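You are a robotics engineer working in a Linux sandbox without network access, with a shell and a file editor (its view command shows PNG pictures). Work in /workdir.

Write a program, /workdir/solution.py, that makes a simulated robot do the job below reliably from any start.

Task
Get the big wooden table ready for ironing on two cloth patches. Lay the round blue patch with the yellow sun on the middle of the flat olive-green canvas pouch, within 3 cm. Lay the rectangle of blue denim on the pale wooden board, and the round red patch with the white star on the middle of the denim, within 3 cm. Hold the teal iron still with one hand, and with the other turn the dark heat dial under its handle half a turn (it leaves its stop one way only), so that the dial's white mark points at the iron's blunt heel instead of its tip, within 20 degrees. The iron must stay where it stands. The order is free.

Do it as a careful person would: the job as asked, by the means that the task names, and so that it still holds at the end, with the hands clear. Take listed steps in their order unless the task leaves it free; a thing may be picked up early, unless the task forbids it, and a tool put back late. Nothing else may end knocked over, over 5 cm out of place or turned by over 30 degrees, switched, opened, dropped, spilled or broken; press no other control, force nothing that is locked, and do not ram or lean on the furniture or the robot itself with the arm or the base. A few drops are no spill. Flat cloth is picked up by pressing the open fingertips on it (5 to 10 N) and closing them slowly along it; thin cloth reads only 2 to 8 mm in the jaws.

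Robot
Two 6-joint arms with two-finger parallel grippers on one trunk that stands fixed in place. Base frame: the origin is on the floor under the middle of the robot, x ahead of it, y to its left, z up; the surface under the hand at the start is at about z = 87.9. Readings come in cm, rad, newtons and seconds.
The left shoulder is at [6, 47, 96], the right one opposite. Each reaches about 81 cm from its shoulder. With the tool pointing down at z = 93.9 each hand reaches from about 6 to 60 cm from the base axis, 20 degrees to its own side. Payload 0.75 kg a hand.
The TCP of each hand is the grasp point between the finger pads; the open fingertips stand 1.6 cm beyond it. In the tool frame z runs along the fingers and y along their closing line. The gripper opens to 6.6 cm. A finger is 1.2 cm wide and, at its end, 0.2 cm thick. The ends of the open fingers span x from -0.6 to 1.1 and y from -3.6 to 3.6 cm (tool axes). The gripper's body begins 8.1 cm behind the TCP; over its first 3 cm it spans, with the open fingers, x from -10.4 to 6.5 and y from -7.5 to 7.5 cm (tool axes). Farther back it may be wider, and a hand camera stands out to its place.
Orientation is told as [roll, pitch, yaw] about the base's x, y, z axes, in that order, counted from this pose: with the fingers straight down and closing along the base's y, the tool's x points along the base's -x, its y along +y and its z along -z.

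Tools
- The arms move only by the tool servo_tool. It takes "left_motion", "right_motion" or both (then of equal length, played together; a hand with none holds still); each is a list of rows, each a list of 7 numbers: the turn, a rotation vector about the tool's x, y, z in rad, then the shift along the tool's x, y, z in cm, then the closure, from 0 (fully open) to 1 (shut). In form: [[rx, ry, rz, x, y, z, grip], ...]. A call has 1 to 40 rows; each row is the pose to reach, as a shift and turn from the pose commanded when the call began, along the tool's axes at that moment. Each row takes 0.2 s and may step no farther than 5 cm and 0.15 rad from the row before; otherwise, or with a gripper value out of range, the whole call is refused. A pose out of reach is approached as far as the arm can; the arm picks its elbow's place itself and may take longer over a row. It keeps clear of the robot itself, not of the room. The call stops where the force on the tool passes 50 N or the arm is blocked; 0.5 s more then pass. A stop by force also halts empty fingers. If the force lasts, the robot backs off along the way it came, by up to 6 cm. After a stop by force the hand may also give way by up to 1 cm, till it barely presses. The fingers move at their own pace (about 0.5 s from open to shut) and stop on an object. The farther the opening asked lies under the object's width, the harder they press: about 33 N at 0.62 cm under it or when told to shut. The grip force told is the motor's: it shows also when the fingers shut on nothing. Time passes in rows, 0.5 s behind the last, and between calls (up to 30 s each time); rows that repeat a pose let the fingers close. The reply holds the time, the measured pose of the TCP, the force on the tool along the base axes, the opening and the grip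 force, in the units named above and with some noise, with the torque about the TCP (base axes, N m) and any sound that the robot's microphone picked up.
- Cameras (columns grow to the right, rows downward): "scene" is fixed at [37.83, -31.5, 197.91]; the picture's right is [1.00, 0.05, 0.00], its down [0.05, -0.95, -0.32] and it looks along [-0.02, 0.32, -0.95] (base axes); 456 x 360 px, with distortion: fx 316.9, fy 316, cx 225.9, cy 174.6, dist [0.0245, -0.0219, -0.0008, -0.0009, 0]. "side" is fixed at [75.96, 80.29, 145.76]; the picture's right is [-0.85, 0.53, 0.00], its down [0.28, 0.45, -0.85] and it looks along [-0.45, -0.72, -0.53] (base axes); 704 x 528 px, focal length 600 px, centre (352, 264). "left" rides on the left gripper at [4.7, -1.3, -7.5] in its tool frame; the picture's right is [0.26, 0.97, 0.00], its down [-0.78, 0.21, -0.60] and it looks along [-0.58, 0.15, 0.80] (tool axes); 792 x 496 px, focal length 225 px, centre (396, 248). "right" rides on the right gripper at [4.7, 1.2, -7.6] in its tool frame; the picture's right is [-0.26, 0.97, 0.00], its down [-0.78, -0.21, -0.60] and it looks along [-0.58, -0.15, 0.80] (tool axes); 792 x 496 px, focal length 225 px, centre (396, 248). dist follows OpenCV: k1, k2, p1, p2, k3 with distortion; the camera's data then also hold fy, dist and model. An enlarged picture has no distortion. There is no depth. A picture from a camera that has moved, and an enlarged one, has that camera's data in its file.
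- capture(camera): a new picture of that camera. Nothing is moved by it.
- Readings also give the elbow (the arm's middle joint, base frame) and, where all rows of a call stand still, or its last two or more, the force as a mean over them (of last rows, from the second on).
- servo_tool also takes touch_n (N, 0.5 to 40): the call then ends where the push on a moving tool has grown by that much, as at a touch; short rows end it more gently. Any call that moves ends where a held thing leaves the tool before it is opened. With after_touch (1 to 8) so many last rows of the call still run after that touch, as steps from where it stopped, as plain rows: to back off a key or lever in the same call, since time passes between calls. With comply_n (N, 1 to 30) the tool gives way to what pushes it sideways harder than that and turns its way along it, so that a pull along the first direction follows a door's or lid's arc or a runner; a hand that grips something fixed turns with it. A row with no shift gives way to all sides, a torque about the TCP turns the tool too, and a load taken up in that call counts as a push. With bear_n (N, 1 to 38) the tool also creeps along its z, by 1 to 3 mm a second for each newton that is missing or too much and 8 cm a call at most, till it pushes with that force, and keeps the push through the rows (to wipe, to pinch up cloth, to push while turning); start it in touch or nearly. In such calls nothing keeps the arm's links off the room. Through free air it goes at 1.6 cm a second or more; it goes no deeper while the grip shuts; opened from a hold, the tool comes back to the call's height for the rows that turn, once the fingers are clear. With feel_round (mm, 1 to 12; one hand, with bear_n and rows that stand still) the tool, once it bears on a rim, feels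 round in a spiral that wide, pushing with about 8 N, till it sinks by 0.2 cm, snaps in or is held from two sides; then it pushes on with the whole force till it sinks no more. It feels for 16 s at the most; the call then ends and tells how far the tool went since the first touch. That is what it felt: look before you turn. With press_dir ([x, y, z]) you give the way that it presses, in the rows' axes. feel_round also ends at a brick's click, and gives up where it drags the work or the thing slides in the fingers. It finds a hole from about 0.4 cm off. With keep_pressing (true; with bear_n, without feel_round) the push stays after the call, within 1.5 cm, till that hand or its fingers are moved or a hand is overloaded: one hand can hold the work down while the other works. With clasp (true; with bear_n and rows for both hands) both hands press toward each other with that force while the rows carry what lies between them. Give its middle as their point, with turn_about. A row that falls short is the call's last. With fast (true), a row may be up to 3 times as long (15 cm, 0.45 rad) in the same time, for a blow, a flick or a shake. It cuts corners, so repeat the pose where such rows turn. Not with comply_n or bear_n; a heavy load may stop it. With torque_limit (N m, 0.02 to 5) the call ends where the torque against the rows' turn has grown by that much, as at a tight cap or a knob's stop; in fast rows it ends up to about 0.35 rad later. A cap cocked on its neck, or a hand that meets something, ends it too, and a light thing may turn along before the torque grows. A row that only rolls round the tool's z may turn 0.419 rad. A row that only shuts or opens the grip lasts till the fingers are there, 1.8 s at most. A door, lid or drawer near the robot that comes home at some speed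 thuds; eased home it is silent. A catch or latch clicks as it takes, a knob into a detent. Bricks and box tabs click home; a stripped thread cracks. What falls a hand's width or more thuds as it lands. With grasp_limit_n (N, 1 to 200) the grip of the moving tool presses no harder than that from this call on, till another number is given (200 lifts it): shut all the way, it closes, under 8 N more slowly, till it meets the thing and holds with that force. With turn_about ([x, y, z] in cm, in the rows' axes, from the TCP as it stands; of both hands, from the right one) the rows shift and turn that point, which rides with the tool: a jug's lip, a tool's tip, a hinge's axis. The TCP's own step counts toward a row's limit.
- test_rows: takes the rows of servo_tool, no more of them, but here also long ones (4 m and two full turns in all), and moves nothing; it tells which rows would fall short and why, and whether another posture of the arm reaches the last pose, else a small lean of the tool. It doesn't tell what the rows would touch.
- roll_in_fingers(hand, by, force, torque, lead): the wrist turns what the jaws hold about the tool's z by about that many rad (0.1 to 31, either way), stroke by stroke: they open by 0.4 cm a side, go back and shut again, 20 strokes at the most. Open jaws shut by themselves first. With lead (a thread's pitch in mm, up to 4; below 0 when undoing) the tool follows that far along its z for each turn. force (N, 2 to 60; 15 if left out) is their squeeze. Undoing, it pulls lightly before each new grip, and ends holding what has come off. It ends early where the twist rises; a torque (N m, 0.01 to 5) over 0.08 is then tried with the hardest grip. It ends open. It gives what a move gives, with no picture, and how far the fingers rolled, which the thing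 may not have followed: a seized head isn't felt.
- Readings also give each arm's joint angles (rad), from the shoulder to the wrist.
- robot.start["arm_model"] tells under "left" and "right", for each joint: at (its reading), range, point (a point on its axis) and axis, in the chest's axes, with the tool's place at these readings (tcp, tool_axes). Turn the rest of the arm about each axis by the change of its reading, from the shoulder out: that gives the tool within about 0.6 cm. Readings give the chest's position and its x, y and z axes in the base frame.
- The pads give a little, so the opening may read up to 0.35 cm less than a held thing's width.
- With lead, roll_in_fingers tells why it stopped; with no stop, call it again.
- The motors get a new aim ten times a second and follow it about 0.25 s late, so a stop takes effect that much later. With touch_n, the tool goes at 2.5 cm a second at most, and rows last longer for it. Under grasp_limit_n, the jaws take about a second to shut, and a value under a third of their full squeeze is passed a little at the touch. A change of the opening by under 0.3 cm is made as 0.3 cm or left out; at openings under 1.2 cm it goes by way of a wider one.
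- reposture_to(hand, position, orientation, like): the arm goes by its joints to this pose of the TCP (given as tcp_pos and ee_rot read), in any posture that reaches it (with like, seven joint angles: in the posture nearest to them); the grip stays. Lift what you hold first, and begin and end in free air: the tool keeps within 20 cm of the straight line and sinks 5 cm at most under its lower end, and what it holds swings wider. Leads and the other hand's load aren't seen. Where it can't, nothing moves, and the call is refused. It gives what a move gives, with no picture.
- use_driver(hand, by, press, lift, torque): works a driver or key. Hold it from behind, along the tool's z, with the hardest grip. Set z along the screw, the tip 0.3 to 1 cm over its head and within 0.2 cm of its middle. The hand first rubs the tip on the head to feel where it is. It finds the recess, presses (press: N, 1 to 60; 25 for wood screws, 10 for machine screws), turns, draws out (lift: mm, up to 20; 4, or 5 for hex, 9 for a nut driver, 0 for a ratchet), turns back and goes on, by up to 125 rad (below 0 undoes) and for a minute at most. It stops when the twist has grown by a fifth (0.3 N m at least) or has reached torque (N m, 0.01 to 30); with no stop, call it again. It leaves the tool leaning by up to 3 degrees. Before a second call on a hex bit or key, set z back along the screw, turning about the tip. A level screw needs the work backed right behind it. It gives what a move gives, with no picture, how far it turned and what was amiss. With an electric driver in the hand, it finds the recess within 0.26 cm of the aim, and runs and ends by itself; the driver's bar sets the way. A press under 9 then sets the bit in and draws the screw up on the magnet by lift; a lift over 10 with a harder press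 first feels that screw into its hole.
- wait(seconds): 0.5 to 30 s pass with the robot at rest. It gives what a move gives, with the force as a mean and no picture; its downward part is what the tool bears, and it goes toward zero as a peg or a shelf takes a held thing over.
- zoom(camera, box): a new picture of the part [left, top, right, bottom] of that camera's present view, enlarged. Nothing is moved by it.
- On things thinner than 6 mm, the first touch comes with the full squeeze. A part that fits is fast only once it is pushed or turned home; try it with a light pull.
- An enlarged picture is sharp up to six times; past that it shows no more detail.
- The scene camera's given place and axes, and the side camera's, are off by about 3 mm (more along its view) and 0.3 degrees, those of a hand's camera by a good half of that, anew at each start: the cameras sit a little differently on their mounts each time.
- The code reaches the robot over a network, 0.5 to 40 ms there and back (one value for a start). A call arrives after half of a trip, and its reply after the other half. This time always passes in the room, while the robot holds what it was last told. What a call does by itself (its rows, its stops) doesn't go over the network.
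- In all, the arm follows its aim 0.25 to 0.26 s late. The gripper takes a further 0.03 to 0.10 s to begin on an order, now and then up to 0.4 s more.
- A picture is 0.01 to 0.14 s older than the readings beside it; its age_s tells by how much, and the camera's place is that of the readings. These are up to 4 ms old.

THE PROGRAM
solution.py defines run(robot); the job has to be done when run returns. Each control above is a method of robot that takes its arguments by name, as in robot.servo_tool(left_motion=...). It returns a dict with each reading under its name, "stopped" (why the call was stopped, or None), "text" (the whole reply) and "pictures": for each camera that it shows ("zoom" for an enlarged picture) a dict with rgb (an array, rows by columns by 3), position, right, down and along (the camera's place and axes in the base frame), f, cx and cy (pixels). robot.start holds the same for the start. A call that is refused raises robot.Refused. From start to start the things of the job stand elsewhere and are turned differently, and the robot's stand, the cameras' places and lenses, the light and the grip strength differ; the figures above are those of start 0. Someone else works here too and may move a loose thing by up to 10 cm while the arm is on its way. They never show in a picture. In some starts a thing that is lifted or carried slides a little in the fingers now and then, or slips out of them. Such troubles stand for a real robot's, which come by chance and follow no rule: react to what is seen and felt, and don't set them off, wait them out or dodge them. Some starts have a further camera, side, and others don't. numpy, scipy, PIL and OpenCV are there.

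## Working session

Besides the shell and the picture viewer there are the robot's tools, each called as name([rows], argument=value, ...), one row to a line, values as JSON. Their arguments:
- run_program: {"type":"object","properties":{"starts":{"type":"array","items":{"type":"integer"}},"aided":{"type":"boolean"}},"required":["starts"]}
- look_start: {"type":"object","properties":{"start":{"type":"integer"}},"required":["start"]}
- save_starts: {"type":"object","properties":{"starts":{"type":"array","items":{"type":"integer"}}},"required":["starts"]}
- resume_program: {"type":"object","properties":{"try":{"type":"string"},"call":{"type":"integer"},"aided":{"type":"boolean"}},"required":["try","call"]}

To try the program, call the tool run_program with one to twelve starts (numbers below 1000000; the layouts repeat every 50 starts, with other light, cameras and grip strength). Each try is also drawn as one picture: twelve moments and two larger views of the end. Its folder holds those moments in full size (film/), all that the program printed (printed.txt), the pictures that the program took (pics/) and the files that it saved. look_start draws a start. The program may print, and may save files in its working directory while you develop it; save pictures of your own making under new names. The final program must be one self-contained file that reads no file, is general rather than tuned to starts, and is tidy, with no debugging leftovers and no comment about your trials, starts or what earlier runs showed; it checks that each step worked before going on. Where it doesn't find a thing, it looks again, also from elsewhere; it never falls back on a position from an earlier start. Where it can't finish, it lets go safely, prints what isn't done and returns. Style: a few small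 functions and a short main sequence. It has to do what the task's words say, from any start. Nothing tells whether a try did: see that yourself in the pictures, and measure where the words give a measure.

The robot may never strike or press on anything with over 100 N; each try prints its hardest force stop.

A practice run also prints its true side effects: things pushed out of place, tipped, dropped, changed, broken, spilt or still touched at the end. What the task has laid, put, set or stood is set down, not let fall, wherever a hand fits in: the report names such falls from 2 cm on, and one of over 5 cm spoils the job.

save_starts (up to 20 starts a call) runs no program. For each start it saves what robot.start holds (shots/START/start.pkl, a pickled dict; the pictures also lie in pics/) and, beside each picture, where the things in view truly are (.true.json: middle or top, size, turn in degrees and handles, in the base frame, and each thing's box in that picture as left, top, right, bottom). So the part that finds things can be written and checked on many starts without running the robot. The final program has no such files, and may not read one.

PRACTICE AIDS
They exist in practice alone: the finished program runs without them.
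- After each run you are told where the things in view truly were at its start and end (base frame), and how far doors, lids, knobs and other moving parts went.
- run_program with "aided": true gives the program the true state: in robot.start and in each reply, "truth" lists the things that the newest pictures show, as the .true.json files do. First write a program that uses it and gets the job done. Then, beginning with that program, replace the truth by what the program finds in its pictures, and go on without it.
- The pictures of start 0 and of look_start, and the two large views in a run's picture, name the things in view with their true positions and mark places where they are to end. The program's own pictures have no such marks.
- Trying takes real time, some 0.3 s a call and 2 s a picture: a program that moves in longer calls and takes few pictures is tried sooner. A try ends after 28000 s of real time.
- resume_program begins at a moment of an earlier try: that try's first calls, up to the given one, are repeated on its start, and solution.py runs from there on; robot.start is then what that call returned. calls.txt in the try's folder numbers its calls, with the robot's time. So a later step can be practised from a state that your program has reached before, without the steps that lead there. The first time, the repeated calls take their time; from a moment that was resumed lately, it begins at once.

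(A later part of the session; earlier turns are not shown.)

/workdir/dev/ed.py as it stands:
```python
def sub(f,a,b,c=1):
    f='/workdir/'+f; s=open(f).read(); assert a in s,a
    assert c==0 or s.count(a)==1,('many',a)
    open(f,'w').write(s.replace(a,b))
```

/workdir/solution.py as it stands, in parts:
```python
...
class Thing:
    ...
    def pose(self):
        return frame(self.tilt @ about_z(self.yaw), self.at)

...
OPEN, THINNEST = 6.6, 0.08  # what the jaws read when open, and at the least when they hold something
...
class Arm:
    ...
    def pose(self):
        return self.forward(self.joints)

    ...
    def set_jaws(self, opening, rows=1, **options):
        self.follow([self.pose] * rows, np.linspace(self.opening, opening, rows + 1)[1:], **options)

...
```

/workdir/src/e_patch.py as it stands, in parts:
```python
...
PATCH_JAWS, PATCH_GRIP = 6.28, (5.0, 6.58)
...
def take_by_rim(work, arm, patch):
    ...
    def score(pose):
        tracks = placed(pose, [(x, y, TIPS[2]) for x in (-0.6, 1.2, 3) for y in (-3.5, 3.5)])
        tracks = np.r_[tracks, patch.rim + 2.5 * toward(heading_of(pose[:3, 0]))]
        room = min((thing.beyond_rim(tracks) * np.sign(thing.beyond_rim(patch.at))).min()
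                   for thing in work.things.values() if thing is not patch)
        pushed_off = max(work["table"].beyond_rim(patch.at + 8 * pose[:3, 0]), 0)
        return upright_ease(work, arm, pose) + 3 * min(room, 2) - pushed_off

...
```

```bash
cd /workdir; cat src/f_nudge.py src/g_dial.py src/h_main.py; cat dev/m6.py dev/m12.py
```

```text
# ---------------------------------------------------------------- putting right what lies off the middle

def nudge(work, thing, by):
    """Hold the fingertips just clear of the base behind a thing's rim, and open them to push it along."""
    def behind(askew, side, lean):
        heading = heading_of(by) + askew
        contact = max(raised, key=lambda point: np.cos(heading_of(thing.at - point) - heading))
        spot = np.r_[contact[:2], level + 0.1 + 0.6 * abs(lean)] + (push - OPEN / 2 - 0.2) * toward(heading)
        return frame(pointing(heading + side * np.pi / 2, np.pi / 2 - lean), spot, TIPS)

    def score(option):
        return upright_ease(work, arm, behind(*option)) - 15 * option[0] ** 2

    arm = work.arm_for(thing)
    push, level = min(norm(by[:2]), 2.4), max(thing.at[2], NOMINAL_HEIGHT + BASE_HEIGHT)
    raised = thing.rim[thing.rim[:, 2] > min(level, thing.rim[:, 2].max()) - 0.3]
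    options = list(itertools.product(np.linspace(-0.75, 0.75, 7), (1, -1), LEANS))
    pose = behind(*best(options, score, f"nudge the {thing.name}"))
    arm.set_jaws(OPEN - 2 * push - 1.4)
    work.approach(arm, thing, pose, (7 * UP, 2 * UP, 0.7 * UP))
    arm.sink_to(pose[2, 3])
    arm.set_jaws(OPEN, rows=10)
    arm.lift_off(6)


# ---------------------------------------------------------------- the dial

DIAL_JAWS = 5.3
DIAL_GRIP, HANDLE_GRIP = (3.3, 4.5), (1.8, 4.6)
FINGER_CORNER = np.array([-0.6, 0, TIPS[2]])


def at_dial(iron, heading, dip, height=0.0):
    """The pose that reaches under the handle to the dial's foot; the heading counts from the iron's heel."""
    spot = (DIAL_X, 0, DIAL_FOOT + height) - 0.25 * toward(heading)
    return iron.pose @ frame(pointing(heading, dip, np.pi), spot, FINGER_CORNER)


def way_to_dial(pose):
    back = -toward(heading_of(pose[:3, 2]))
    return [10 * back + 9 * UP, 7 * back + 3 * UP, 3.5 * back + 1.2 * UP, 0.5 * UP]


def way_to_handle(pose):
    return [-10 * pose[:3, 2] + 4 * UP, -7 * pose[:3, 2] + UP, -4.5 * pose[:3, 2], 0 * UP]


def sweeps(work, arm):
    """The dips and ranges of headings in which a hand can swing round the dial, with score and room taken."""
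    for dip, side in itertools.product((0.34, 0.4, 0.47, 0.56), (90, -90)):
        headings = np.radians(side + np.arange(-25, 26, 2.5))
        poses = [at_dial(work["iron"], heading, dip) for heading in headings]
        eases = [work.ease(arm, *(shifted(pose, by) for by in way_to_dial(pose)), opening=5) for pose in poses]
        for first, last in itertools.combinations(range(len(poses)), 2):
            if 6 <= last - first <= 13 and (ease := min(eases[first:last + 1])) > 0:
                balls = [arm.balls(arm.inverse(poses[k]), DIAL_JAWS) for k in (first, (first + last) // 2, last)]
                yield ease + 0.5 * (last - first), (dip, headings[first], headings[last]), np.vstack(balls)


def holds(work, arm):
    """The poses in which a hand can grip the handle, with score and room taken."""
    knots = placed(work["iron"].pose, HANDLE[:, [2, 0, 1]] * (1, 0, 1))
    spots = ((0, 0.75), (1, 0.3), (2, 0.55), (2, 0.9), (3, 0.5), (4, 0.1))
    for (k, share), heading, dip, side in itertools.product(spots, HEADINGS, np.arange(0.1, 1.6, 0.15), (1, -1)):
        along = knots[k + 1] - knots[k]
        z = pointing(heading, dip)[:, 2]
        y = side * np.cross(z, along) / norm(along)
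        if norm(y) > 0.6:
            pose = frame(np.c_[np.cross(y, z) / norm(y), y / norm(y), z], knots[k] + share * along, (0, 0, 0.4))
            if (ease := work.ease(arm, *(shifted(pose, by) for by in way_to_handle(pose)))) > 0:
                yield ease + pose[2, 0] + 2 * norm(y), pose, arm.balls(arm.inverse(pose), HANDLE_GRIP[1])


def plan_dial(work):
    """Which arm holds the iron, and where, and how the other one swings round the dial."""
    plans = []
    for turner, holder in (work.arms, work.arms[::-1]):
        for (swing, sweep, swept), (grasp, hold, balls) in itertools.product(sweeps(work, turner), holds(work, holder)):
            apart = gaps(balls, swept).min()
            if apart > 1:
                plans.append((1.5 * swing + grasp + 2 * min(apart, 3), holder, hold, turner, sweep))
    return best(plans, lambda plan: plan[0], "hold the iron and turn its dial")[1:]


def read_dial(work, arm):
    """Find the iron in the hand's camera and note the dial's turn, if its mark shows."""
    iron = work["iron"]
    box = work.look(arm, iron).box_round(placed(iron.pose, ring(3.5, DIAL_TOP, DIAL_X)))
    turn = mark_turn(work.hand_view(arm, box), iron, work.dial_turn)
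    if turn is not None:
        work.dial_turn, work.mark_seen = turn, True


def swing(arm, iron, turn, shift=0.0):
    """Take the hand round the dial's axis, and along a shift."""
    def turned(share):
        axis = placed(iron.pose, (DIAL_X, 0, 0))
        return frame(about_z(share * turn), axis + share * shift, axis) @ arm.pose

    arm.follow([turned(share) for share in eased(int(abs(arm.inverse(turned(1)) - arm.joints).max() / 0.06) + 3)])


def stroke(work, arm, start, turn, dip, creep):
    """Pinch the dial at one heading, turn it clockwise while working against the iron's creep, and let it go."""
    arm.settle(at_dial(work["iron"], start, dip, 0.3))
    arm.touch_down(2)
    arm.grip("dial", 20, *DIAL_GRIP)
    work.dial_turn, work.mark_seen = work.dial_turn + turn, False
    swing(arm, work["iron"], -turn, np.clip(-creep, -0.25, 0.25))
    arm.set_jaws(DIAL_JAWS)
    arm.settle(at_dial(work["iron"], start - turn, dip, 0.5))


def turn_dial(work):
    iron = work["iron"]
    holder, hold, turner, (dip, low, high) = plan_dial(work)
    work.approach(holder, iron, hold, way_to_handle(hold))
    holder.grip("iron's handle", 20, *HANDLE_GRIP)
    heading = middle = (low + high) / 2
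    way_in = way_to_dial(at_dial(iron, middle, dip))
    turner.set_jaws(DIAL_JAWS)
    work.approach(turner, iron, at_dial(iron, middle, dip), way_in)
    place = iron.at
    for _ in range(24):
        read_dial(work, turner)
        rest = np.pi - work.dial_turn
        if abs(rest) < np.radians(7):
            break
        turn = np.clip(rest, low - high, high - low)
        swing(turner, iron, middle + turn / 2 - heading)
        read_dial(work, turner)
        stroke(work, turner, middle + turn / 2, turn, dip, iron.at - place)
        heading = middle - turn / 2
    swing(turner, iron, middle - heading)
    turner.glide(shifted(turner.pose, way_in[1]), stride=0.8)
    read_dial(work, turner)
    work.withdraw(holder)


# ---------------------------------------------------------------- the job

STEPS = ["dial", "blue patch", "denim", "red patch"]
MOST_TRIES = 10


def off_centre(work, name):
    """How far a thing lies from the middle of what it belongs on."""
    base = BASES[name][-1]
    return np.inf if {name, base} & set(work.missing) else norm((work[name].at - work[base].at)[:2])


def is_done(work, step):
    if step == "dial":
        return work.mark_seen and abs(work.dial_turn - np.pi) < np.radians(12)
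    return off_centre(work, step) < 2.4


def lay(work, name):
    """Bring a thing to the middle of its base, in the way that suits it and where it lies."""
    thing, *bases = (work[part] for part in (name, *BASES[name]))
    if bases[0].beyond_rim(bases[-1].at) > -2:
        raise Setback(f"the {bases[-1].name} is not on the {bases[0].name}")
    if thing.tilt[2, 2] < np.cos(0.11):
        nudge(work, thing, 3 * toward(heading_of(thing.tilt[:, 2])))  # off what it leans on
    elif bases[-1].beyond_rim(thing.at) < 2 and thing.at[2] > NOMINAL_HEIGHT + 1:
        nudge(work, thing, bases[-1].at - thing.at)
    elif name == "blue patch":
        lay_by_rim(work, name)
    else:
        lay_by_faces(work, name)


def let_go(work):
    """Free both hands, the empty or else the lower one first."""
    for arm in sorted(work.arms, key=lambda arm: (arm.holds, arm.pose[2, 3])):
        work.withdraw(arm)


def run(robot):
    work = Workplace(robot)
    tries = dict.fromkeys(STEPS, 0)
    for _ in range(MOST_TRIES * (len(STEPS) + 1)):
        try:
            let_go(work)
            work.survey()
            steps = [step for step in STEPS if tries[step] < MOST_TRIES and not is_done(work, step)]
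            if not steps:
                break
            tries[steps[0]] += 1
            if steps[0] == "dial":
                turn_dial(work)
            else:
                lay(work, steps[0])
        except (Setback, robot.Refused) as setback:
            print(f"Setback: {setback}.")
    undone = [step for step in STEPS if not is_done(work, step)]
    print(f"Not done: {', '.join(undone)}." if undone else "The table is ready for ironing.")
_mt=mark_turn
def mark_turn(view,iron,expected):
    t=_mt(view,iron,expected); NP[0]+=1; log('   MARK',NP[0],None if t is None else round(np.degrees(t)),'exp',round(np.degrees(expected)),'true',TR.get('iron heat dial',{}).get('now'))
    cv2.imwrite(f'mark{NP[0]:03d}.jpg',draw(view,[iron])); return t
_init=Setback.__init__
def _si(s,*a): log('SETBACK',*a); _init(s,*a)
Setback.__init__=_si
_survey=Workplace.survey; PUT=[]
def _wrap(f):
    def g(work,arm,name,*a):
        f(work,arm,name,*a); PUT.append((name,heading_of(arm.pose[:3,2] if a else -arm.pose[:3,0]),np.round(a,1),round(np.arcsin(-arm.pose[2,2]),2)))
    return g
put_by_faces=_wrap(put_by_faces); put_by_rim=_wrap(put_by_rim)
def survey(w):
    _survey(w); s=''
    while PUT and TR:
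        n,h,a,d=PUT.pop(); s=f'PUT {n[:3]} '+str((about_z(-h)@(np.array(TR[TRUE[n]]['centre'])-TR[TRUE[BASES[n][-1]]]['centre']))[:2].round(1))+f' {a} {d}'
    log('SURVEY',*[f'{off_centre(w,n):.1f}' for n in BASES],round(np.degrees(w.dial_turn)),'' if w.mark_seen else '?',*w.missing,s)
Workplace.survey=survey
_run=run
def run(robot):
    _run(Spy(robot))
_mt=mark_turn
def mark_turn(view,iron,expected):
    t=_mt(view,iron,expected); NP[0]+=1; log('   MARK',NP[0],None if t is None else round(np.degrees(t)),'exp',round(np.degrees(expected)),'true',TR.get('iron heat dial',{}).get('now'))
    cv2.imwrite(f'mark{NP[0]:03d}.jpg',draw(view,[iron])); return t
_init=Setback.__init__
def _si(s,*a): log('SETBACK',*a); _init(s,*a)
Setback.__init__=_si
_survey=Workplace.survey; PUT=[]
def _wrap(f):
    def g(work,arm,name,*a):
        f(work,arm,name,*a); PUT.append((name,heading_of(arm.pose[:3,2] if a else -arm.pose[:3,0]),np.round(a,1),round(np.arcsin(-arm.pose[2,2]),2)))
    return g
put_by_faces=_wrap(put_by_faces); put_by_rim=_wrap(put_by_rim)
def survey(w):
    _survey(w); s=''
    while PUT and TR:
        n,h,a,d=PUT.pop(); s=f'PUT {n[:3]} '+str((about_z(-h)@(np.array(TR[TRUE[n]]['centre'])-TR[TRUE[BASES[n][-1]]]['centre']))[:2].round(1))+f' {a} {d}'
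    log('SURVEY',*[f'{off_centre(w,n):.1f}' for n in BASES],round(np.degrees(w.dial_turn)),'' if w.mark_seen else '?',*w.missing,s)
Workplace.survey=survey
_run=run
def run(robot):
    _run(Spy(robot))
STEPS[:]=['blue patch']
```

```bash
cd /workdir; diff /tmp/src_051/e_patch.py src/e_patch.py; cat src/a_geometry.py; cat dev/sm; cat dev/ed.py
```

```text
5c5
< PATCH_GRIP = (4.5, 6.58)
---
> PATCH_JAWS, PATCH_GRIP = 6.28, (5.0, 6.58)
9c9
<     """Upright and leaning poses with the fingertips `aside` of a spot, which lies away from the camera."""
---
>     """Upright and leaning poses with the fingertips `aside` of a spot, which lies on the camera's side."""
23c23,24
<         tracks = placed(pose, [(x, y, TIPS[2]) for x in (-0.6, 1, 2.6) for y in (-3.6, 3.6)])
---
>         tracks = placed(pose, [(x, y, TIPS[2]) for x in (-0.6, 1.2, 3) for y in (-3.5, 3.5)])
>         tracks = np.r_[tracks, patch.rim + 2.5 * toward(heading_of(pose[:3, 0]))]
26c27
<         pushed_off = max(work["table"].beyond_rim(patch.at + 7 * pose[:3, 0]), 0)
---
>         pushed_off = max(work["table"].beyond_rim(patch.at + 8 * pose[:3, 0]), 0)
30c31
<     arm.set_jaws(OPEN)
---
>     arm.set_jaws(PATCH_JAWS)
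34c35
<     arm.glide(shifted(arm.pose, 2.4 * inward), stride=0.4, **arm.bearing(2))
---
>     arm.glide(shifted(arm.pose, 2.7 * inward), stride=0.4, **arm.bearing(2))
"""Lay out two patches and a piece of denim for ironing, and turn the iron's heat dial.

Lengths are in cm, angles in rad, and poses are 4 x 4 matrices in the base frame.
"""
import copy
import itertools

import cv2
import numpy as np
from numpy.linalg import inv, norm
from scipy.optimize import linprog
from scipy.spatial import ConvexHull
from scipy.spatial.transform import Rotation


class Setback(Exception):
    """A step did not go as it should and has to be started again."""


class Moved(Setback):
    """A thing is not where it was last seen."""


# ---------------------------------------------------------------- geometry

UP = np.array([0.0, 0.0, 1.0])


def about_y(angle):
    c, s = np.cos(angle), np.sin(angle)
    return np.array([[c, 0, s], [0, 1, 0], [-s, 0, c]])


def about_z(angle):
    c, s = np.cos(angle), np.sin(angle)
    return np.array([[c, -s, 0], [s, c, 0], [0, 0, 1]])


def toward(heading):
    return about_z(heading)[:, 0]


def heading_of(vector):
    return np.arctan2(vector[1], vector[0])


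def wrapped(angle, period=2 * np.pi):
    return (angle + period / 2) % period - period / 2


def frame(axes, at, point=(0, 0, 0)):
    """The pose with these axes that has its own `point` at `at`."""
    pose = np.eye(4)
    pose[:3, :3], pose[:3, 3] = axes, at - axes @ point
    return pose


def shifted(pose, by):
    return frame(pose[:3, :3], pose[:3, 3] + by)


def placed(pose, points):
    return np.asarray(points) @ pose[:3, :3].T + pose[:3, 3]


def turn_of(pose):
    return Rotation.from_matrix(pose[:3, :3]).as_rotvec()


def way(start, end):
    """How far apart two poses are; a turn counts as the way that it makes the wrist go."""
    return max(norm((end - start)[:3, 3]), 18 * norm(turn_of(inv(start) @ end)))


def between(start, end, share, point=(0, 0, 0)):
    """A pose on the way between two others, on which their `point` goes straight."""
    turn = Rotation.from_rotvec(share * turn_of(inv(start) @ end)).as_matrix()
    return frame(start[:3, :3] @ turn, placed(start + share * (end - start), point), point)


def eased(count):
    """Shares of a way that begins and ends slowly."""
    return (1 - np.cos(np.pi * np.arange(1, count + 1) / count)) / 2


# ---------------------------------------------------------------- the things

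def ring(radius, z, x=0.0, y=0.0):
    return np.array([radius * toward(a) + (x, y, z) for a in np.arange(24) * np.pi / 12])


def ball(radius, z=0.0, x=0.0):
    return np.vstack([ring(radius * np.cos(a), z + radius * np.sin(a), x) for a in np.linspace(-1.5, 1.5, 9)])


def slab(length, width, *heights):
    return np.array(list(itertools.product((-length / 2, length / 2), (-width / 2, width / 2), heights)))


DIAL_X, DIAL_FOOT, DIAL_TOP = 1.5, 7.55, 8.3
HANDLE = np.array([(1.96, 6.3, -6.95), (1.74, 10.9, -5.8), (1.46, 12.6, -4.3),
                   (1.33, 13.3, 8.6), (1.65, 10.9, 11.6), (1.92, 7.6, 11.9)])  # radius, z, x


def iron_parts():
    """The iron's convex parts with their colours; its x runs from the tip to the heel."""
    half = np.array([(-13.8, 0, 1.5), (-12.1, 1.25, 0.75), (-6.7, 3.15, 0.75), (-1.6, 4.35, 0.55), (4, 5.4, 0.8),
                     (9, 5.7, 0.55), (14.1, 5.5, 1.45), (-12, 0, 4.5), (-8, 2.1, 4), (-2, 3.7, 4.55),
                     (14, 5.15, 4.85), (-8, 0, 7.5), (0.4, 1.7, 7.6), (2.2, 3.25, 6.85), (13.55, 4.1, 7.1)])
    knots = [ring(*HANDLE[0]), *(ball(*knot) for knot in HANDLE[1:-1]), ring(*HANDLE[-1])]
    parts = [("teal", [half, half * (1, -1, 1)]),
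             ("dark", [ring(2.03, DIAL_FOOT, DIAL_X), ring(1.93, DIAL_TOP - 0.1, DIAL_X)])]
    parts += [("white", pair) for pair in zip(knots, knots[1:])]
    parts += [("dark", [ring(0.55, 13.7, -4, y), ring(0.55, 14.5, -4, y)]) for y in (-0.83, 0.83)]
    return [(colour, np.vstack(points)) for colour, points in parts]


PATCH_RADIUS, BASE_HEIGHT = 3.6, 2.0
DISC = np.vstack([ring(PATCH_RADIUS - 0.1, 0.03), ring(PATCH_RADIUS, 0.15), ring(PATCH_RADIUS - 0.1, 0.3)])
SHAPES = {
    "iron": iron_parts(),
    "pouch": [("olive", np.vstack([ball(0.8) + corner for corner in slab(15.4, 10.4, 0.8, 1.2)]))],
    "board": [("pale", slab(24, 14, 1.95, 2))],
    "denim": [("blue", slab(11, 8.5, 0, 0.3))],
    "blue patch": [("blue", DISC)],
    "red patch": [("red", DISC)],
}
BASES = {"blue patch": ("pouch",), "denim": ("board",), "red patch": ("board", "denim")}  # from the bottom up
HULLS = {name: [ConvexHull(points).equations for _, points in parts] for name, parts in SHAPES.items()}
FOOTPRINTS = {name: ConvexHull(parts[0][1][:, :2]) for name, parts in SHAPES.items()}

# Mixes of a view's channels in which each colour stands out from what lies round it.
TINTS = {"blue": (-1, 0, 1, 0), "red": (1, -1, 0, 0), "olive": (-1.6, 1.6, -0.6, 0), "pale": (-1.6, 3, -1.1, 0),
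         "teal": (-1.6, 1.6, 0, 0), "white": (0.7, -0.3, 0.9, 0), "dark": (-1, 0.4, 0, 0), "wood": (0, 0, 0, 1)}


def outside(planes, points):
    """How far the points lie outside a convex hull, given by its planes."""
    return (points @ planes[:, :-1].T + planes[:, -1]).max(-1)


class Thing:
    """Something of known shape, with the middle of its foot `at` and its length along `yaw`, tilted by a matrix."""

    def __init__(self, name, at, yaw, tilt=np.eye(3)):
        self.name, self.at, self.yaw, self.tilt = name, np.array(at, float), yaw, tilt
        self.match = self.seen = 0.0

    @property
    def pose(self):
        return frame(self.tilt @ about_z(self.yaw), self.at)

    @property
    def corners(self):
        return placed(self.pose, np.vstack([points for _, points in SHAPES[self.name]]))

    @property
    def top(self):
        return np.r_[self.at[:2], self.corners[:, 2].max()]

    @property
    def rim(self):
        return placed(self.pose, [self.extents(self.yaw + a)[0] * toward(a) for a in np.arange(60) * np.pi / 30])

    def beyond_rim(self, points):
        """How far the points lie outside it, seen from above."""
        return outside(FOOTPRINTS[self.name].equations, placed(inv(self.pose), points)[..., :2])

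    def extents(self, heading):
        """How far from its middle its rim and its farthest corner lie along a heading."""
        footprint, along = FOOTPRINTS[self.name], toward(heading - self.yaw)[:2]
        return 1 / max(footprint.equations[:, :2] @ along / -footprint.equations[:, 2]), max(footprint.points @ along)

    def distance(self, points):
        return np.min([outside(hull, placed(inv(self.pose), points)) for hull in HULLS[self.name]], axis=0)

    def outline(self, view):
        """Points on its outline in a view, with their outward normals in the picture and their tints."""
        parts = [(colour, placed(self.pose, corners)) for colour, corners in SHAPES[self.name]]
        hulls = [ConvexHull(view.project(corners), qhull_options="QJ") for _, corners in parts]
        found = []
        for i, ((colour, corners), hull) in enumerate(zip(parts, hulls)):
            loop = np.r_[hull.vertices, hull.vertices[0]]
            sides = np.diff(hull.points[loop], axis=0)
            lengths = np.clip(norm(sides, axis=1), 1e-9, 600)
            marks = np.arange(0, lengths.sum(), 4)
            k, share = np.divmod(np.interp(marks, np.r_[0, lengths.cumsum()], np.arange(len(loop))), 1)
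            k = np.minimum(k.astype(int), len(sides) - 1)
            first, second = corners[loop[k]], corners[loop[k + 1]]
            points = first + share[:, None] * (second - first)
            normals = sides[k, ::-1] * (1, -1) / (norm(sides[k], axis=1, keepdims=True) + 1e-9)
            keep = np.minimum(view.depth(first), view.depth(second)) > 1
            for j, (other_colour, _) in enumerate(parts):
                if j > i or (j < i and other_colour == colour):
                    keep &= outside(hulls[j].equations, view.project(points) + normals) > 0
            found.append((points[keep], normals[keep], np.tile(TINTS[colour], (keep.sum(), 1))))
        return [np.vstack(column) for column in zip(*found)]


class Table(Thing):
    """The table top: `at` lies on its near edge and `yaw` points across it."""

    def beyond_rim(self, points):
        return (self.at - points) @ toward(self.yaw)

    def distance(self, points):
        return np.maximum(points[..., 2] - self.at[2], self.beyond_rim(points))

    def outline(self, view):
        points = placed(self.pose, np.outer(np.arange(-55, 55, 0.35), (0, 1, 0)))
        points = points[view.depth(points) > 3]
        marks = norm(np.diff(view.project(points), axis=0), axis=1).cumsum() // 4
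        points = points[np.unique(marks, return_index=True)[1]]
        along, inward = (view.project(points + toward(self.yaw + a) / 10) - view.project(points)
                         for a in (np.pi / 2, 0))
        normals = along[:, ::-1] * (1, -1) / norm(along, axis=1, keepdims=True)
        normals *= -np.sign((normals * inward).sum(1, keepdims=True))
        return points, normals, np.tile(TINTS["wood"], (len(points), 1))


#!/bin/bash
# sm RUNNO: surveys and setbacks of each try
for r in /workdir/runs/$1_*; do echo "== $(basename $r)"; awk '/SURVEY|SETBACK/{print last, $0} /^[0-9]/{last=$1}' $r/log.txt | sed -e 's/ patch//g' -e 's/SURVEY //' | cut -c1-150; done
def sub(f,a,b,c=1):
    f='/workdir/'+f; s=open(f).read(); assert a in s,a
    assert c==0 or s.count(a)==1,('many',a)
    open(f,'w').write(s.replace(a,b))
```

```bash
cd /workdir; cat src/b_vision.py; cat dev/dbg.py dev/aid.py | head -90
```

```text
# ---------------------------------------------------------------- seeing

CELL = 0.35
GRID = np.dstack(np.meshgrid(np.arange(10, 82, CELL), np.arange(-70, 76, CELL), indexing="ij"))
CONTRASTS = {"iron": 0.4, "pouch": 0.3, "board": 0.15, "denim": 0.4, "blue patch": 0.3, "red patch": 0.2}


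class View:
    """A picture, as log red, log green, log blue and warmth, with the pose of its camera."""

    def __init__(self, picture):
        axes = np.array([picture["right"], picture["down"], picture["along"]]).T
        self.pose = frame(axes, np.array(picture["position"]))
        self.focal = np.array([picture["f"], picture.get("fy", picture["f"])])
        self.centre = np.array([picture["cx"], picture["cy"]]) - 0.5
        rgb = picture["rgb"]
        self.size = np.array(rgb.shape[1::-1])
        if "dist" in picture:
            lens = np.r_[np.c_[np.diag(self.focal), self.centre], [[0, 0, 1]]]
            rgb = cv2.undistort(rgb, lens, np.array(picture["dist"], float))
        rgb = cv2.GaussianBlur(np.float32(rgb), (0, 0), 0.7)
        self.channels = np.dstack([np.log(rgb + 25), rgb @ np.float32([1.25, 0, -1]) / 200])
        top = rgb.max(2)
        black = np.float32((top < 85) & (top - rgb.min(2) < 10 + 0.2 * top))
        self.hidden = cv2.morphologyEx(black, cv2.MORPH_OPEN, np.ones((9, 9)))  # by the robot

    def depth(self, points):
        return (points - self.pose[:3, 3]) @ self.pose[:3, 2]

    def project(self, points):
        local = placed(inv(self.pose), points)
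        return local[..., :2] / np.maximum(local[..., 2:], 0.5) * self.focal + self.centre

    def colour(self, pixels):
        return cv2.remap(self.channels, np.float32(pixels), None, cv2.INTER_LINEAR, borderMode=cv2.BORDER_REPLICATE)

    def shows(self, pixels):
        """Whether the pixels lie in the picture and are not hidden."""
        return cv2.remap(self.hidden, np.float32(pixels), None, cv2.INTER_LINEAR, borderValue=1) < 0.3

    def without(self, bodies):
        """The same view, in which what these convex bodies cover counts as hidden."""
        view = copy.copy(self)
        view.hidden = self.hidden.copy()
        for corners in bodies:
            cv2.fillConvexPoly(view.hidden, cv2.convexHull(np.int32(self.project(corners).round())), 1)
        return view

    def box_round(self, points):
        """The part of the picture that holds the points, or None where they lie outside it."""
        pixels = self.project(points)
        low, high = np.clip([pixels.min(0), pixels.max(0)], 0, self.size).astype(int)
        return [*low.tolist(), *high.tolist()] if min(high - low) >= 16 else None


def edges(view, thing, reach):
    """The outline's visible points and normals, with the offset and weight of an edge within `reach` pixels."""
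    points, normals, tints = thing.outline(view)
    thing.match = thing.seen = 0.0
    if not len(points):
        return points, normals, np.zeros(0), np.zeros(0)
    steps, spacing = np.linspace(-1.4 * reach, 1.4 * reach, 29, retstep=True)
    pixels = view.project(points)[:, None] + steps[:, None] * normals[:, None]
    along = normals[:, None, ::-1] * (1, -1)
    shade = np.mean([(view.colour(pixels + k * along) * tints[:, None]).sum(2) for k in (-1.3, 0, 1.3)], axis=0)
    window = np.ones((1, 9), np.uint8)
    if isinstance(thing, Table):  # the robot's own stand may lie right behind the table's edge
        window[:, 2:] = 0
    seen = cv2.erode(np.uint8(view.shows(pixels)), window)
    if thing.name == "denim" and seen.any():  # edges between quite other colours do not count
        shade = np.maximum(shade, np.percentile(shade[seen > 0], 85) - 0.6)
    drop = cv2.filter2D(shade, -1, np.array([[1, 2, 3, 3, 0, -3, -3, -2, -1]]) / 9)
    k = (drop * seen)[:, 4:-4].argmax(1) + 4
    before, peak, after = (drop[np.arange(len(k)), k + d] for d in (-1, 0, 1))
    offsets = steps[k] + spacing * np.clip((before - after) / (2 * (before - 2 * peak + after) - 1e-9), -1, 1)
    seen = seen[:, 14] > 0
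    good = seen & (peak >= np.maximum(before, after)) & (peak > 0.03)
    thing.seen = seen.mean()
    near = abs(offsets) < np.maximum(reach / 2, 0.13 * view.focal[0] / view.depth(points))
    thing.match = (good & near).sum() / max(seen.sum(), 1)
    return points[seen], normals[seen], offsets[seen], (good * np.minimum(peak / 0.12, 1))[seen]


def fit(view, things, reaches, plays, camera_play=(1e-6, 1e-6), nudge=np.zeros(6)):
    """Move the things and the camera, each within its play, till the outlines lie on the picture's edges.

    The camera begins `nudge` plays off its place. Returns a score for how much of the outlines has found an edge.
    """
    def move(step):
        view.pose = frame(Rotation.from_rotvec(step[3:6]).as_matrix() @ view.pose[:3, :3], view.pose[:3, 3] + step[:3])
        for thing, (x, y, yaw) in zip(things, step[6:].reshape(-1, 3)):
            thing.at, thing.yaw = thing.at + (x, y, 0), thing.yaw + yaw

    play = np.r_[np.repeat(camera_play, 3), np.outer(plays, (1, 1, 0.1)).ravel()]
    total = play * np.r_[nudge, np.zeros(3 * len(things))]
    move(total)
    for reach in reaches:
        axes, eye = view.pose[:3, :3], view.pose[:3, 3]
        past_iron = view.without(thing.corners for thing in things if thing.name == "iron")
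        equations = []
        for i, thing in enumerate(things):
            points, normals, offsets, weights = edges(view if thing.name == "iron" else past_iron, thing, reach)
            local = (points - eye) @ axes
            gain = normals * view.focal / local[:, 2:]
            gain = np.c_[gain, -(gain * local[:, :2]).sum(1) / local[:, 2]] @ axes.T
            rows = np.zeros((len(points), len(play)))
            rows[:, :6] = -np.c_[gain, np.cross(points - eye, gain)]
            rows[:, 6 + 3 * i:9 + 3 * i] = np.c_[gain[:, :2], np.cross(points - thing.at, gain)[:, 2]]
            equations.append((rows, offsets, weights, np.full(len(rows), i)))
        rows, offsets, weights, owners = (np.concatenate(column) for column in zip(*equations))
        step = np.zeros(len(play))
        for scale in reach * np.array([2, 1, 0.5, 0.3, 0.3]):
            trust = weights / (1 + ((offsets - rows @ step) / scale) ** 2) ** 2 / (reach / 2) ** 2
            step = np.linalg.solve(rows.T * trust @ rows + np.diag(play ** -2),
                                   rows.T * trust @ offsets - total / play ** 2)
        total += step
        move(step)
    return np.maximum(np.bincount(owners, trust * (reach / 2) ** 2 - 0.3), 0).sum() - 3 * norm(total / play) ** 2


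def fit_hand_view(view, things, plays, camera_play):
    """The camera's pose and copies of the things, from the best of wide and narrow fits with different beginnings."""
    nudges = np.r_[np.zeros((3, 6)), 1.8 * np.eye(3, 6), -1.8 * np.eye(3, 6)]
    fits = []
    for nudge, skipped in itertools.zip_longest(nudges, (0, 4), fillvalue=2):
        camera, *copies = map(copy.copy, (view, *things))
        score = fit(camera, copies, (60, 45, 30, 20, 12, 7, 4, 4)[skipped:], plays, camera_play, nudge)
        fits.append((score, camera.pose, copies))
    return max(fits, key=lambda found: found[0])[1:]


def fit_close_up(view, thing):
    """A copy of the thing, from the best of fits that begin at its place and round it."""
    reaches = view.focal[0] / view.depth(thing.at) * np.array([1.5, 1.2, 1, 0.8, 0.8])
    copies = [Thing(thing.name, thing.at + by, thing.yaw, thing.tilt) for by in (0, *ring(1.2, 0)[::4])]
    return max(copies, key=lambda found: fit(view, [found], reaches, [2]))


def is_plain_to_see(view, thing):
    """Whether a fitted thing has found its outline, and a patch also the emblem in its middle."""
    rings = view.colour(view.project(placed(thing.pose, [ring(0.5, 0.3), ring(2.2, 0.3)])))
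    middle, field = np.median(rings @ TINTS[SHAPES[thing.name][0][0]], axis=1)
    has_outline = thing.match > (0.8 if thing.name == "denim" else 0.7) and thing.seen > 0.4
    return has_outline and (field - middle > 0.22 or not thing.name.endswith("patch"))


def from_above(view, colour, height):
    """The picture's tint on GRID at a height, and where it is seen."""
    pixels = view.project(np.dstack([GRID, np.full(GRID.shape[:2], height)]))
    return view.colour(pixels) @ np.float32(TINTS[colour]), np.float32(view.shows(pixels))


def stencils(name, yaw):
    """The cells just inside a thing's rim, and the cells that have another colour."""
    half = int((norm(SHAPES[name][0][1][:, :2], axis=1).max() + 2) / CELL)
    axis = np.arange(-half, half + 1) * CELL
    beyond = Thing(name, (0, 0, 0), yaw).beyond_rim(np.dstack(np.meshgrid(axis, axis, 0, indexing="ij")))
    inner, outer = beyond < 0, (beyond >= 0) & (beyond < 1.6)
    if name != "iron":
        inner &= beyond > -2.2
    if name.endswith("patch"):
        outer |= beyond < -2.6
    return np.float32(inner / inner.sum()), np.float32(outer / outer.sum())


def candidates(view, name, table_height, count=3):
    """The likeliest places of a thing in a view."""
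    colour, corners = SHAPES[name][0]
    shade, seen = from_above(view, colour, table_height + corners[:, 2].mean())

    def statistics(stencil):
        share, first, second = (cv2.filter2D(seen * shade ** k, -1, stencil, borderType=0) for k in range(3))
        share = np.maximum(share, 1e-3)
        return share, first / share, np.maximum(second / share - (first / share) ** 2, 0)

    def score(yaw):
        (seen_in, mean_in, spread_in), (seen_out, mean_out, spread_out) = map(statistics, stencils(name, yaw))
        step = mean_in - mean_out
        clearness = step / np.sqrt(step ** 2 + 2 * (spread_in + spread_out) + CONTRASTS[name] ** 2 / 4)
        return clearness * np.clip(np.minimum(seen_out + 0.2, seen_in) / 0.7, 0, 1)

    yaws = np.radians(np.arange(0, 360 if name == "iron" else 1 if name.endswith("patch") else 180, 7.5))
    scores, found = np.array([score(yaw) for yaw in yaws]), []
    for _ in range(count):
        k, i, j = np.unravel_index(scores.argmax(), scores.shape)
        found.append(Thing(name, (*GRID[i, j], table_height), yaws[k]))
        scores[:, norm(GRID - GRID[i, j], axis=2) < 6] = -1
    return found


def find_table(view, height):
    """The long straight line ahead of the robot at which the wood begins."""
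    shade, _ = from_above(view, "wood", height)
    rise = np.clip(cv2.filter2D(shade, -1, np.array([[-1, -1, -1, 0, 1, 1, 1]]).T / 3), -0.3, 0.6)
    columns = np.flatnonzero(abs(GRID[0, :, 1]) < 55)

    def strength(line):
        row, yaw = line
        rows = np.round(row - np.tan(yaw) * GRID[0, columns, 1] / CELL).astype(int)
        return rise[np.clip(rows, 0, len(rise) - 1), columns].mean()

    row, yaw = max(itertools.product(range(len(rise) // 2), np.arange(-0.3, 0.3, 0.005)), key=strength)
    table = Table("table", (GRID[row, 0, 0], 0, height), yaw)
    fit(view, [table], (4, 3, 3), [1])
    return table


def mark_turn(view, iron, expected):
    """How far the dial's mark is turned clockwise from the iron's tip, or None where glare hides it."""
    turns = np.radians(np.arange(-16, 290, 2))
    dial = placed(iron.pose, (DIAL_X, 0, DIAL_TOP + 0.1))

    def along_mark(aside):
        bar = np.linspace((0.9, aside, 0), (1.55, aside, 0), 9)
        return view.colour(view.project(np.array([dial + bar @ about_z(iron.yaw + np.pi - t).T for t in turns])))

    def ridge(width):
        left, right = ((along_mark(0) - along_mark(aside))[..., 0] for aside in (width, -width))
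        return np.percentile(np.minimum(left, right), 30, axis=1)

    strength = np.maximum(ridge(0.2), ridge(0.3)) / (1 + (turns - expected) ** 2)
    return turns[strength.argmax()] if strength.max() > 0.18 else None



# ======== debugging wrapper (development only)
import functools, sys, os
LOG=open('log.txt','w'); TR={}; NP=[0]; CALL=[0]
def log(*a): print(*a,file=LOG,flush=True)
def tstr(k):
    t=TR.get(TRUE.get(k,k))
    return '-' if not t else f"{t['centre']} yaw {t.get('yaw')} tilt {t.get('tilt')} {t.get('now','')}"
class Spy:
    def __init__(s,r): s.r=r; s.start=r.start; s.Refused=r.Refused; s.n=0
    def __getattr__(s,name):
        def call(**kw):
            s.n+=1; CALL[0]=s.n; o=getattr(s.r,name)(**kw); TR.update({t['name']:t for t in o.get('truth') or []})
            if name=='servo_tool':
                f=sys._getframe(1); st=[]
                while f and f.f_code.co_name not in('run','main'): st.append(f.f_code.co_name); f=f.f_back
                for h in('left','right'):
                    if h+'_motion' in kw: log(s.n,o['time_s'],h[0],'<'.join([x for x in st if x not in('play','follow','g','<lambda>')][:3]),len(kw[h+'_motion']),np.round(kw[h+'_motion'][-1][3:],1),o[h+'_tcp_pos'],'F',o[h+'_contact_force'],'gap',o[h+'_finger_gap'],o[h+'_gripper_force'],o['stopped'] or '',*[f'{k}={v}' for k,v in o.items() if not k.startswith(('left','right','chest','time','text','stopped','truth','pictures'))])
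                for h in('left','right'):
                    if h+'_motion' in kw and set(st)&PEEK: peek(s,np.array(o[h+'_tcp_pos']),name=f'peek{s.n:03d}')
            return o
        return call
_fit=Workplace.fit_at_rest
def fit_at_rest(w,view,thing):
    r=_fit(w,view,thing); things=[r]
    if 1:
        NP[0]+=1; t=things[0]; log('  fit',NP[0],f'| {t.name} m{t.match:.2f} s{t.seen:.2f} at {t.at} {np.degrees(t.yaw):.0f} true {tstr(t.name)}')
        if t.match<.8: cv2.imwrite(f'fit{NP[0]:03d}.jpg',draw(view,things))
    return r
Workplace.fit_at_rest=fit_at_rest
_fhv=fit_hand_view
def fit_hand_view(view,things,plays,cp):
    p,T=_fhv(view,things,plays,cp); NP[0]+=1; t=T[0]
    log('  look',NP[0],(p-view.pose)[:3,3].round(1),np.degrees(turn_of(p@inv(view.pose))).round(1),f'{t.name} m{t.match:.2f} s{t.seen:.2f} at {t.at[:2].round(1)} {np.degrees(t.yaw):.0f} d{norm(t.at-things[0].at):.1f} true {tstr(t.name)}',*[f'|{u.name[:3]} {u.match:.1f} {u.seen:.1f}' for u in T[1:] if u.seen>.1])
    v=copy.copy(view); v.pose=p; cv2.imwrite(f'fit{NP[0]:03d}.jpg',draw(v,T))
    import pickle; pickle.dump((CALL[0],view.pose,[(u.name,u.at,u.yaw) for u in things],plays,p,TR),open(f'look{NP[0]:03d}.pkl','wb'))
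    return p,T
PEEK=set(); WATCH=[]
def peek(robot,at,r=9,cam='side',name='peek'):
    if cam not in robot.start['pictures']: cam='scene'
    box=View(robot.start['pictures'][cam]).box_round(at+slab(1.4*r,1.4*r,-r/3,r/2))
    if box:
        cv2.imwrite(name+'.jpg',robot.zoom(camera=cam,box=box)['pictures']['zoom']['rgb'][...,::-1])
        log('     true',*[tstr(k) for k in WATCH])
_play=Arm.play
def play(self,path,openings=None,**o):
    _play(self,path,openings,**o)
    if len(path)>1 and abs(path[0]-path[-1]).max()>1e-6: log('        err',(self.pose-self.forward(path[-1]))[:3,3].round(1),((self.joints-path[-1])*1000).astype(int))
Arm.play=play
np.set_printoptions(precision=2,suppress=True,linewidth=200)
TRUE={'blue patch':'iron-on patch','red patch':'sew-on patch','denim':'stiffened denim cuff','board':'sanded sign board','pouch':'stiff canvas pouch','iron':'iron'}
def true_things(truth):
    T={t['name']:t for t in truth}
    return {k:Thing(k,[*T[v]['centre'][:2],T[v]['foot_top_z'][0]],np.radians(T[v]['yaw']+(90 if k=='denim' else 0))) for k,v in TRUE.items() if v in T}
def draw(view,things,z=1):
    im=cv2.resize(np.clip(np.exp(view.channels[...,:3])-25,0,255).astype(np.uint8)[...,::-1],None,fx=z,fy=z)
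    h=cv2.resize(view.hidden,im.shape[1::-1])>.5; im[h]=im[h]*.6+(0,40,0)
    for t in things:
        for u in view.project(t.outline(view)[0]):
            if abs(u).max()<5000: cv2.circle(im,tuple(int(round((v+.5)*z-.5)) for v in u),1,(255,0,255),-1)
        P,N,O,W=edges(view,copy.copy(t),max(4,view.focal[0]/view.depth(t.at)*.55*(view.focal[0]>400)))
        for u in (view.project(P)+N*O[:,None])[W>0]: cv2.circle(im,tuple(int(round((v+.5)*z-.5)) for v in u),1,(255,255,0),-1)
    return im
def load(f):
    import json
    p=json.load(open(f[:-4]+'.json')); p['rgb']=cv2.imread(f)[...,::-1]; return p
```

```bash
cd /workdir; python3 - <<'E'
import sys; sys.path.insert(0,'dev')
from ed import sub
sub('src/e_patch.py','PATCH_JAWS, PATCH_GRIP = 6.28, (5.0, 6.58)','PATCH_GRIP = (5.0, 6.58)')
sub('src/e_patch.py','arm.set_jaws(PATCH_JAWS)','arm.set_jaws(OPEN)')
sub('src/e_patch.py','2.7 * inward','2.4 * inward')
sub('src/e_patch.py','+ 3 * min(room, 2) - pushed_off','+ 3 * min(room, 2) - pushed_off - 10 * max(pose[2, 0], 0)')
E
cp dev/m12.py dev/m15.py; printf '\nlay_by_rim=lay_by_faces\n' >> dev/m15.py; dev/mk m15; tail -3 solution.py
```

```text
1387 solution.py
STEPS[:]=['blue patch']

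lay_by_rim=lay_by_faces
```

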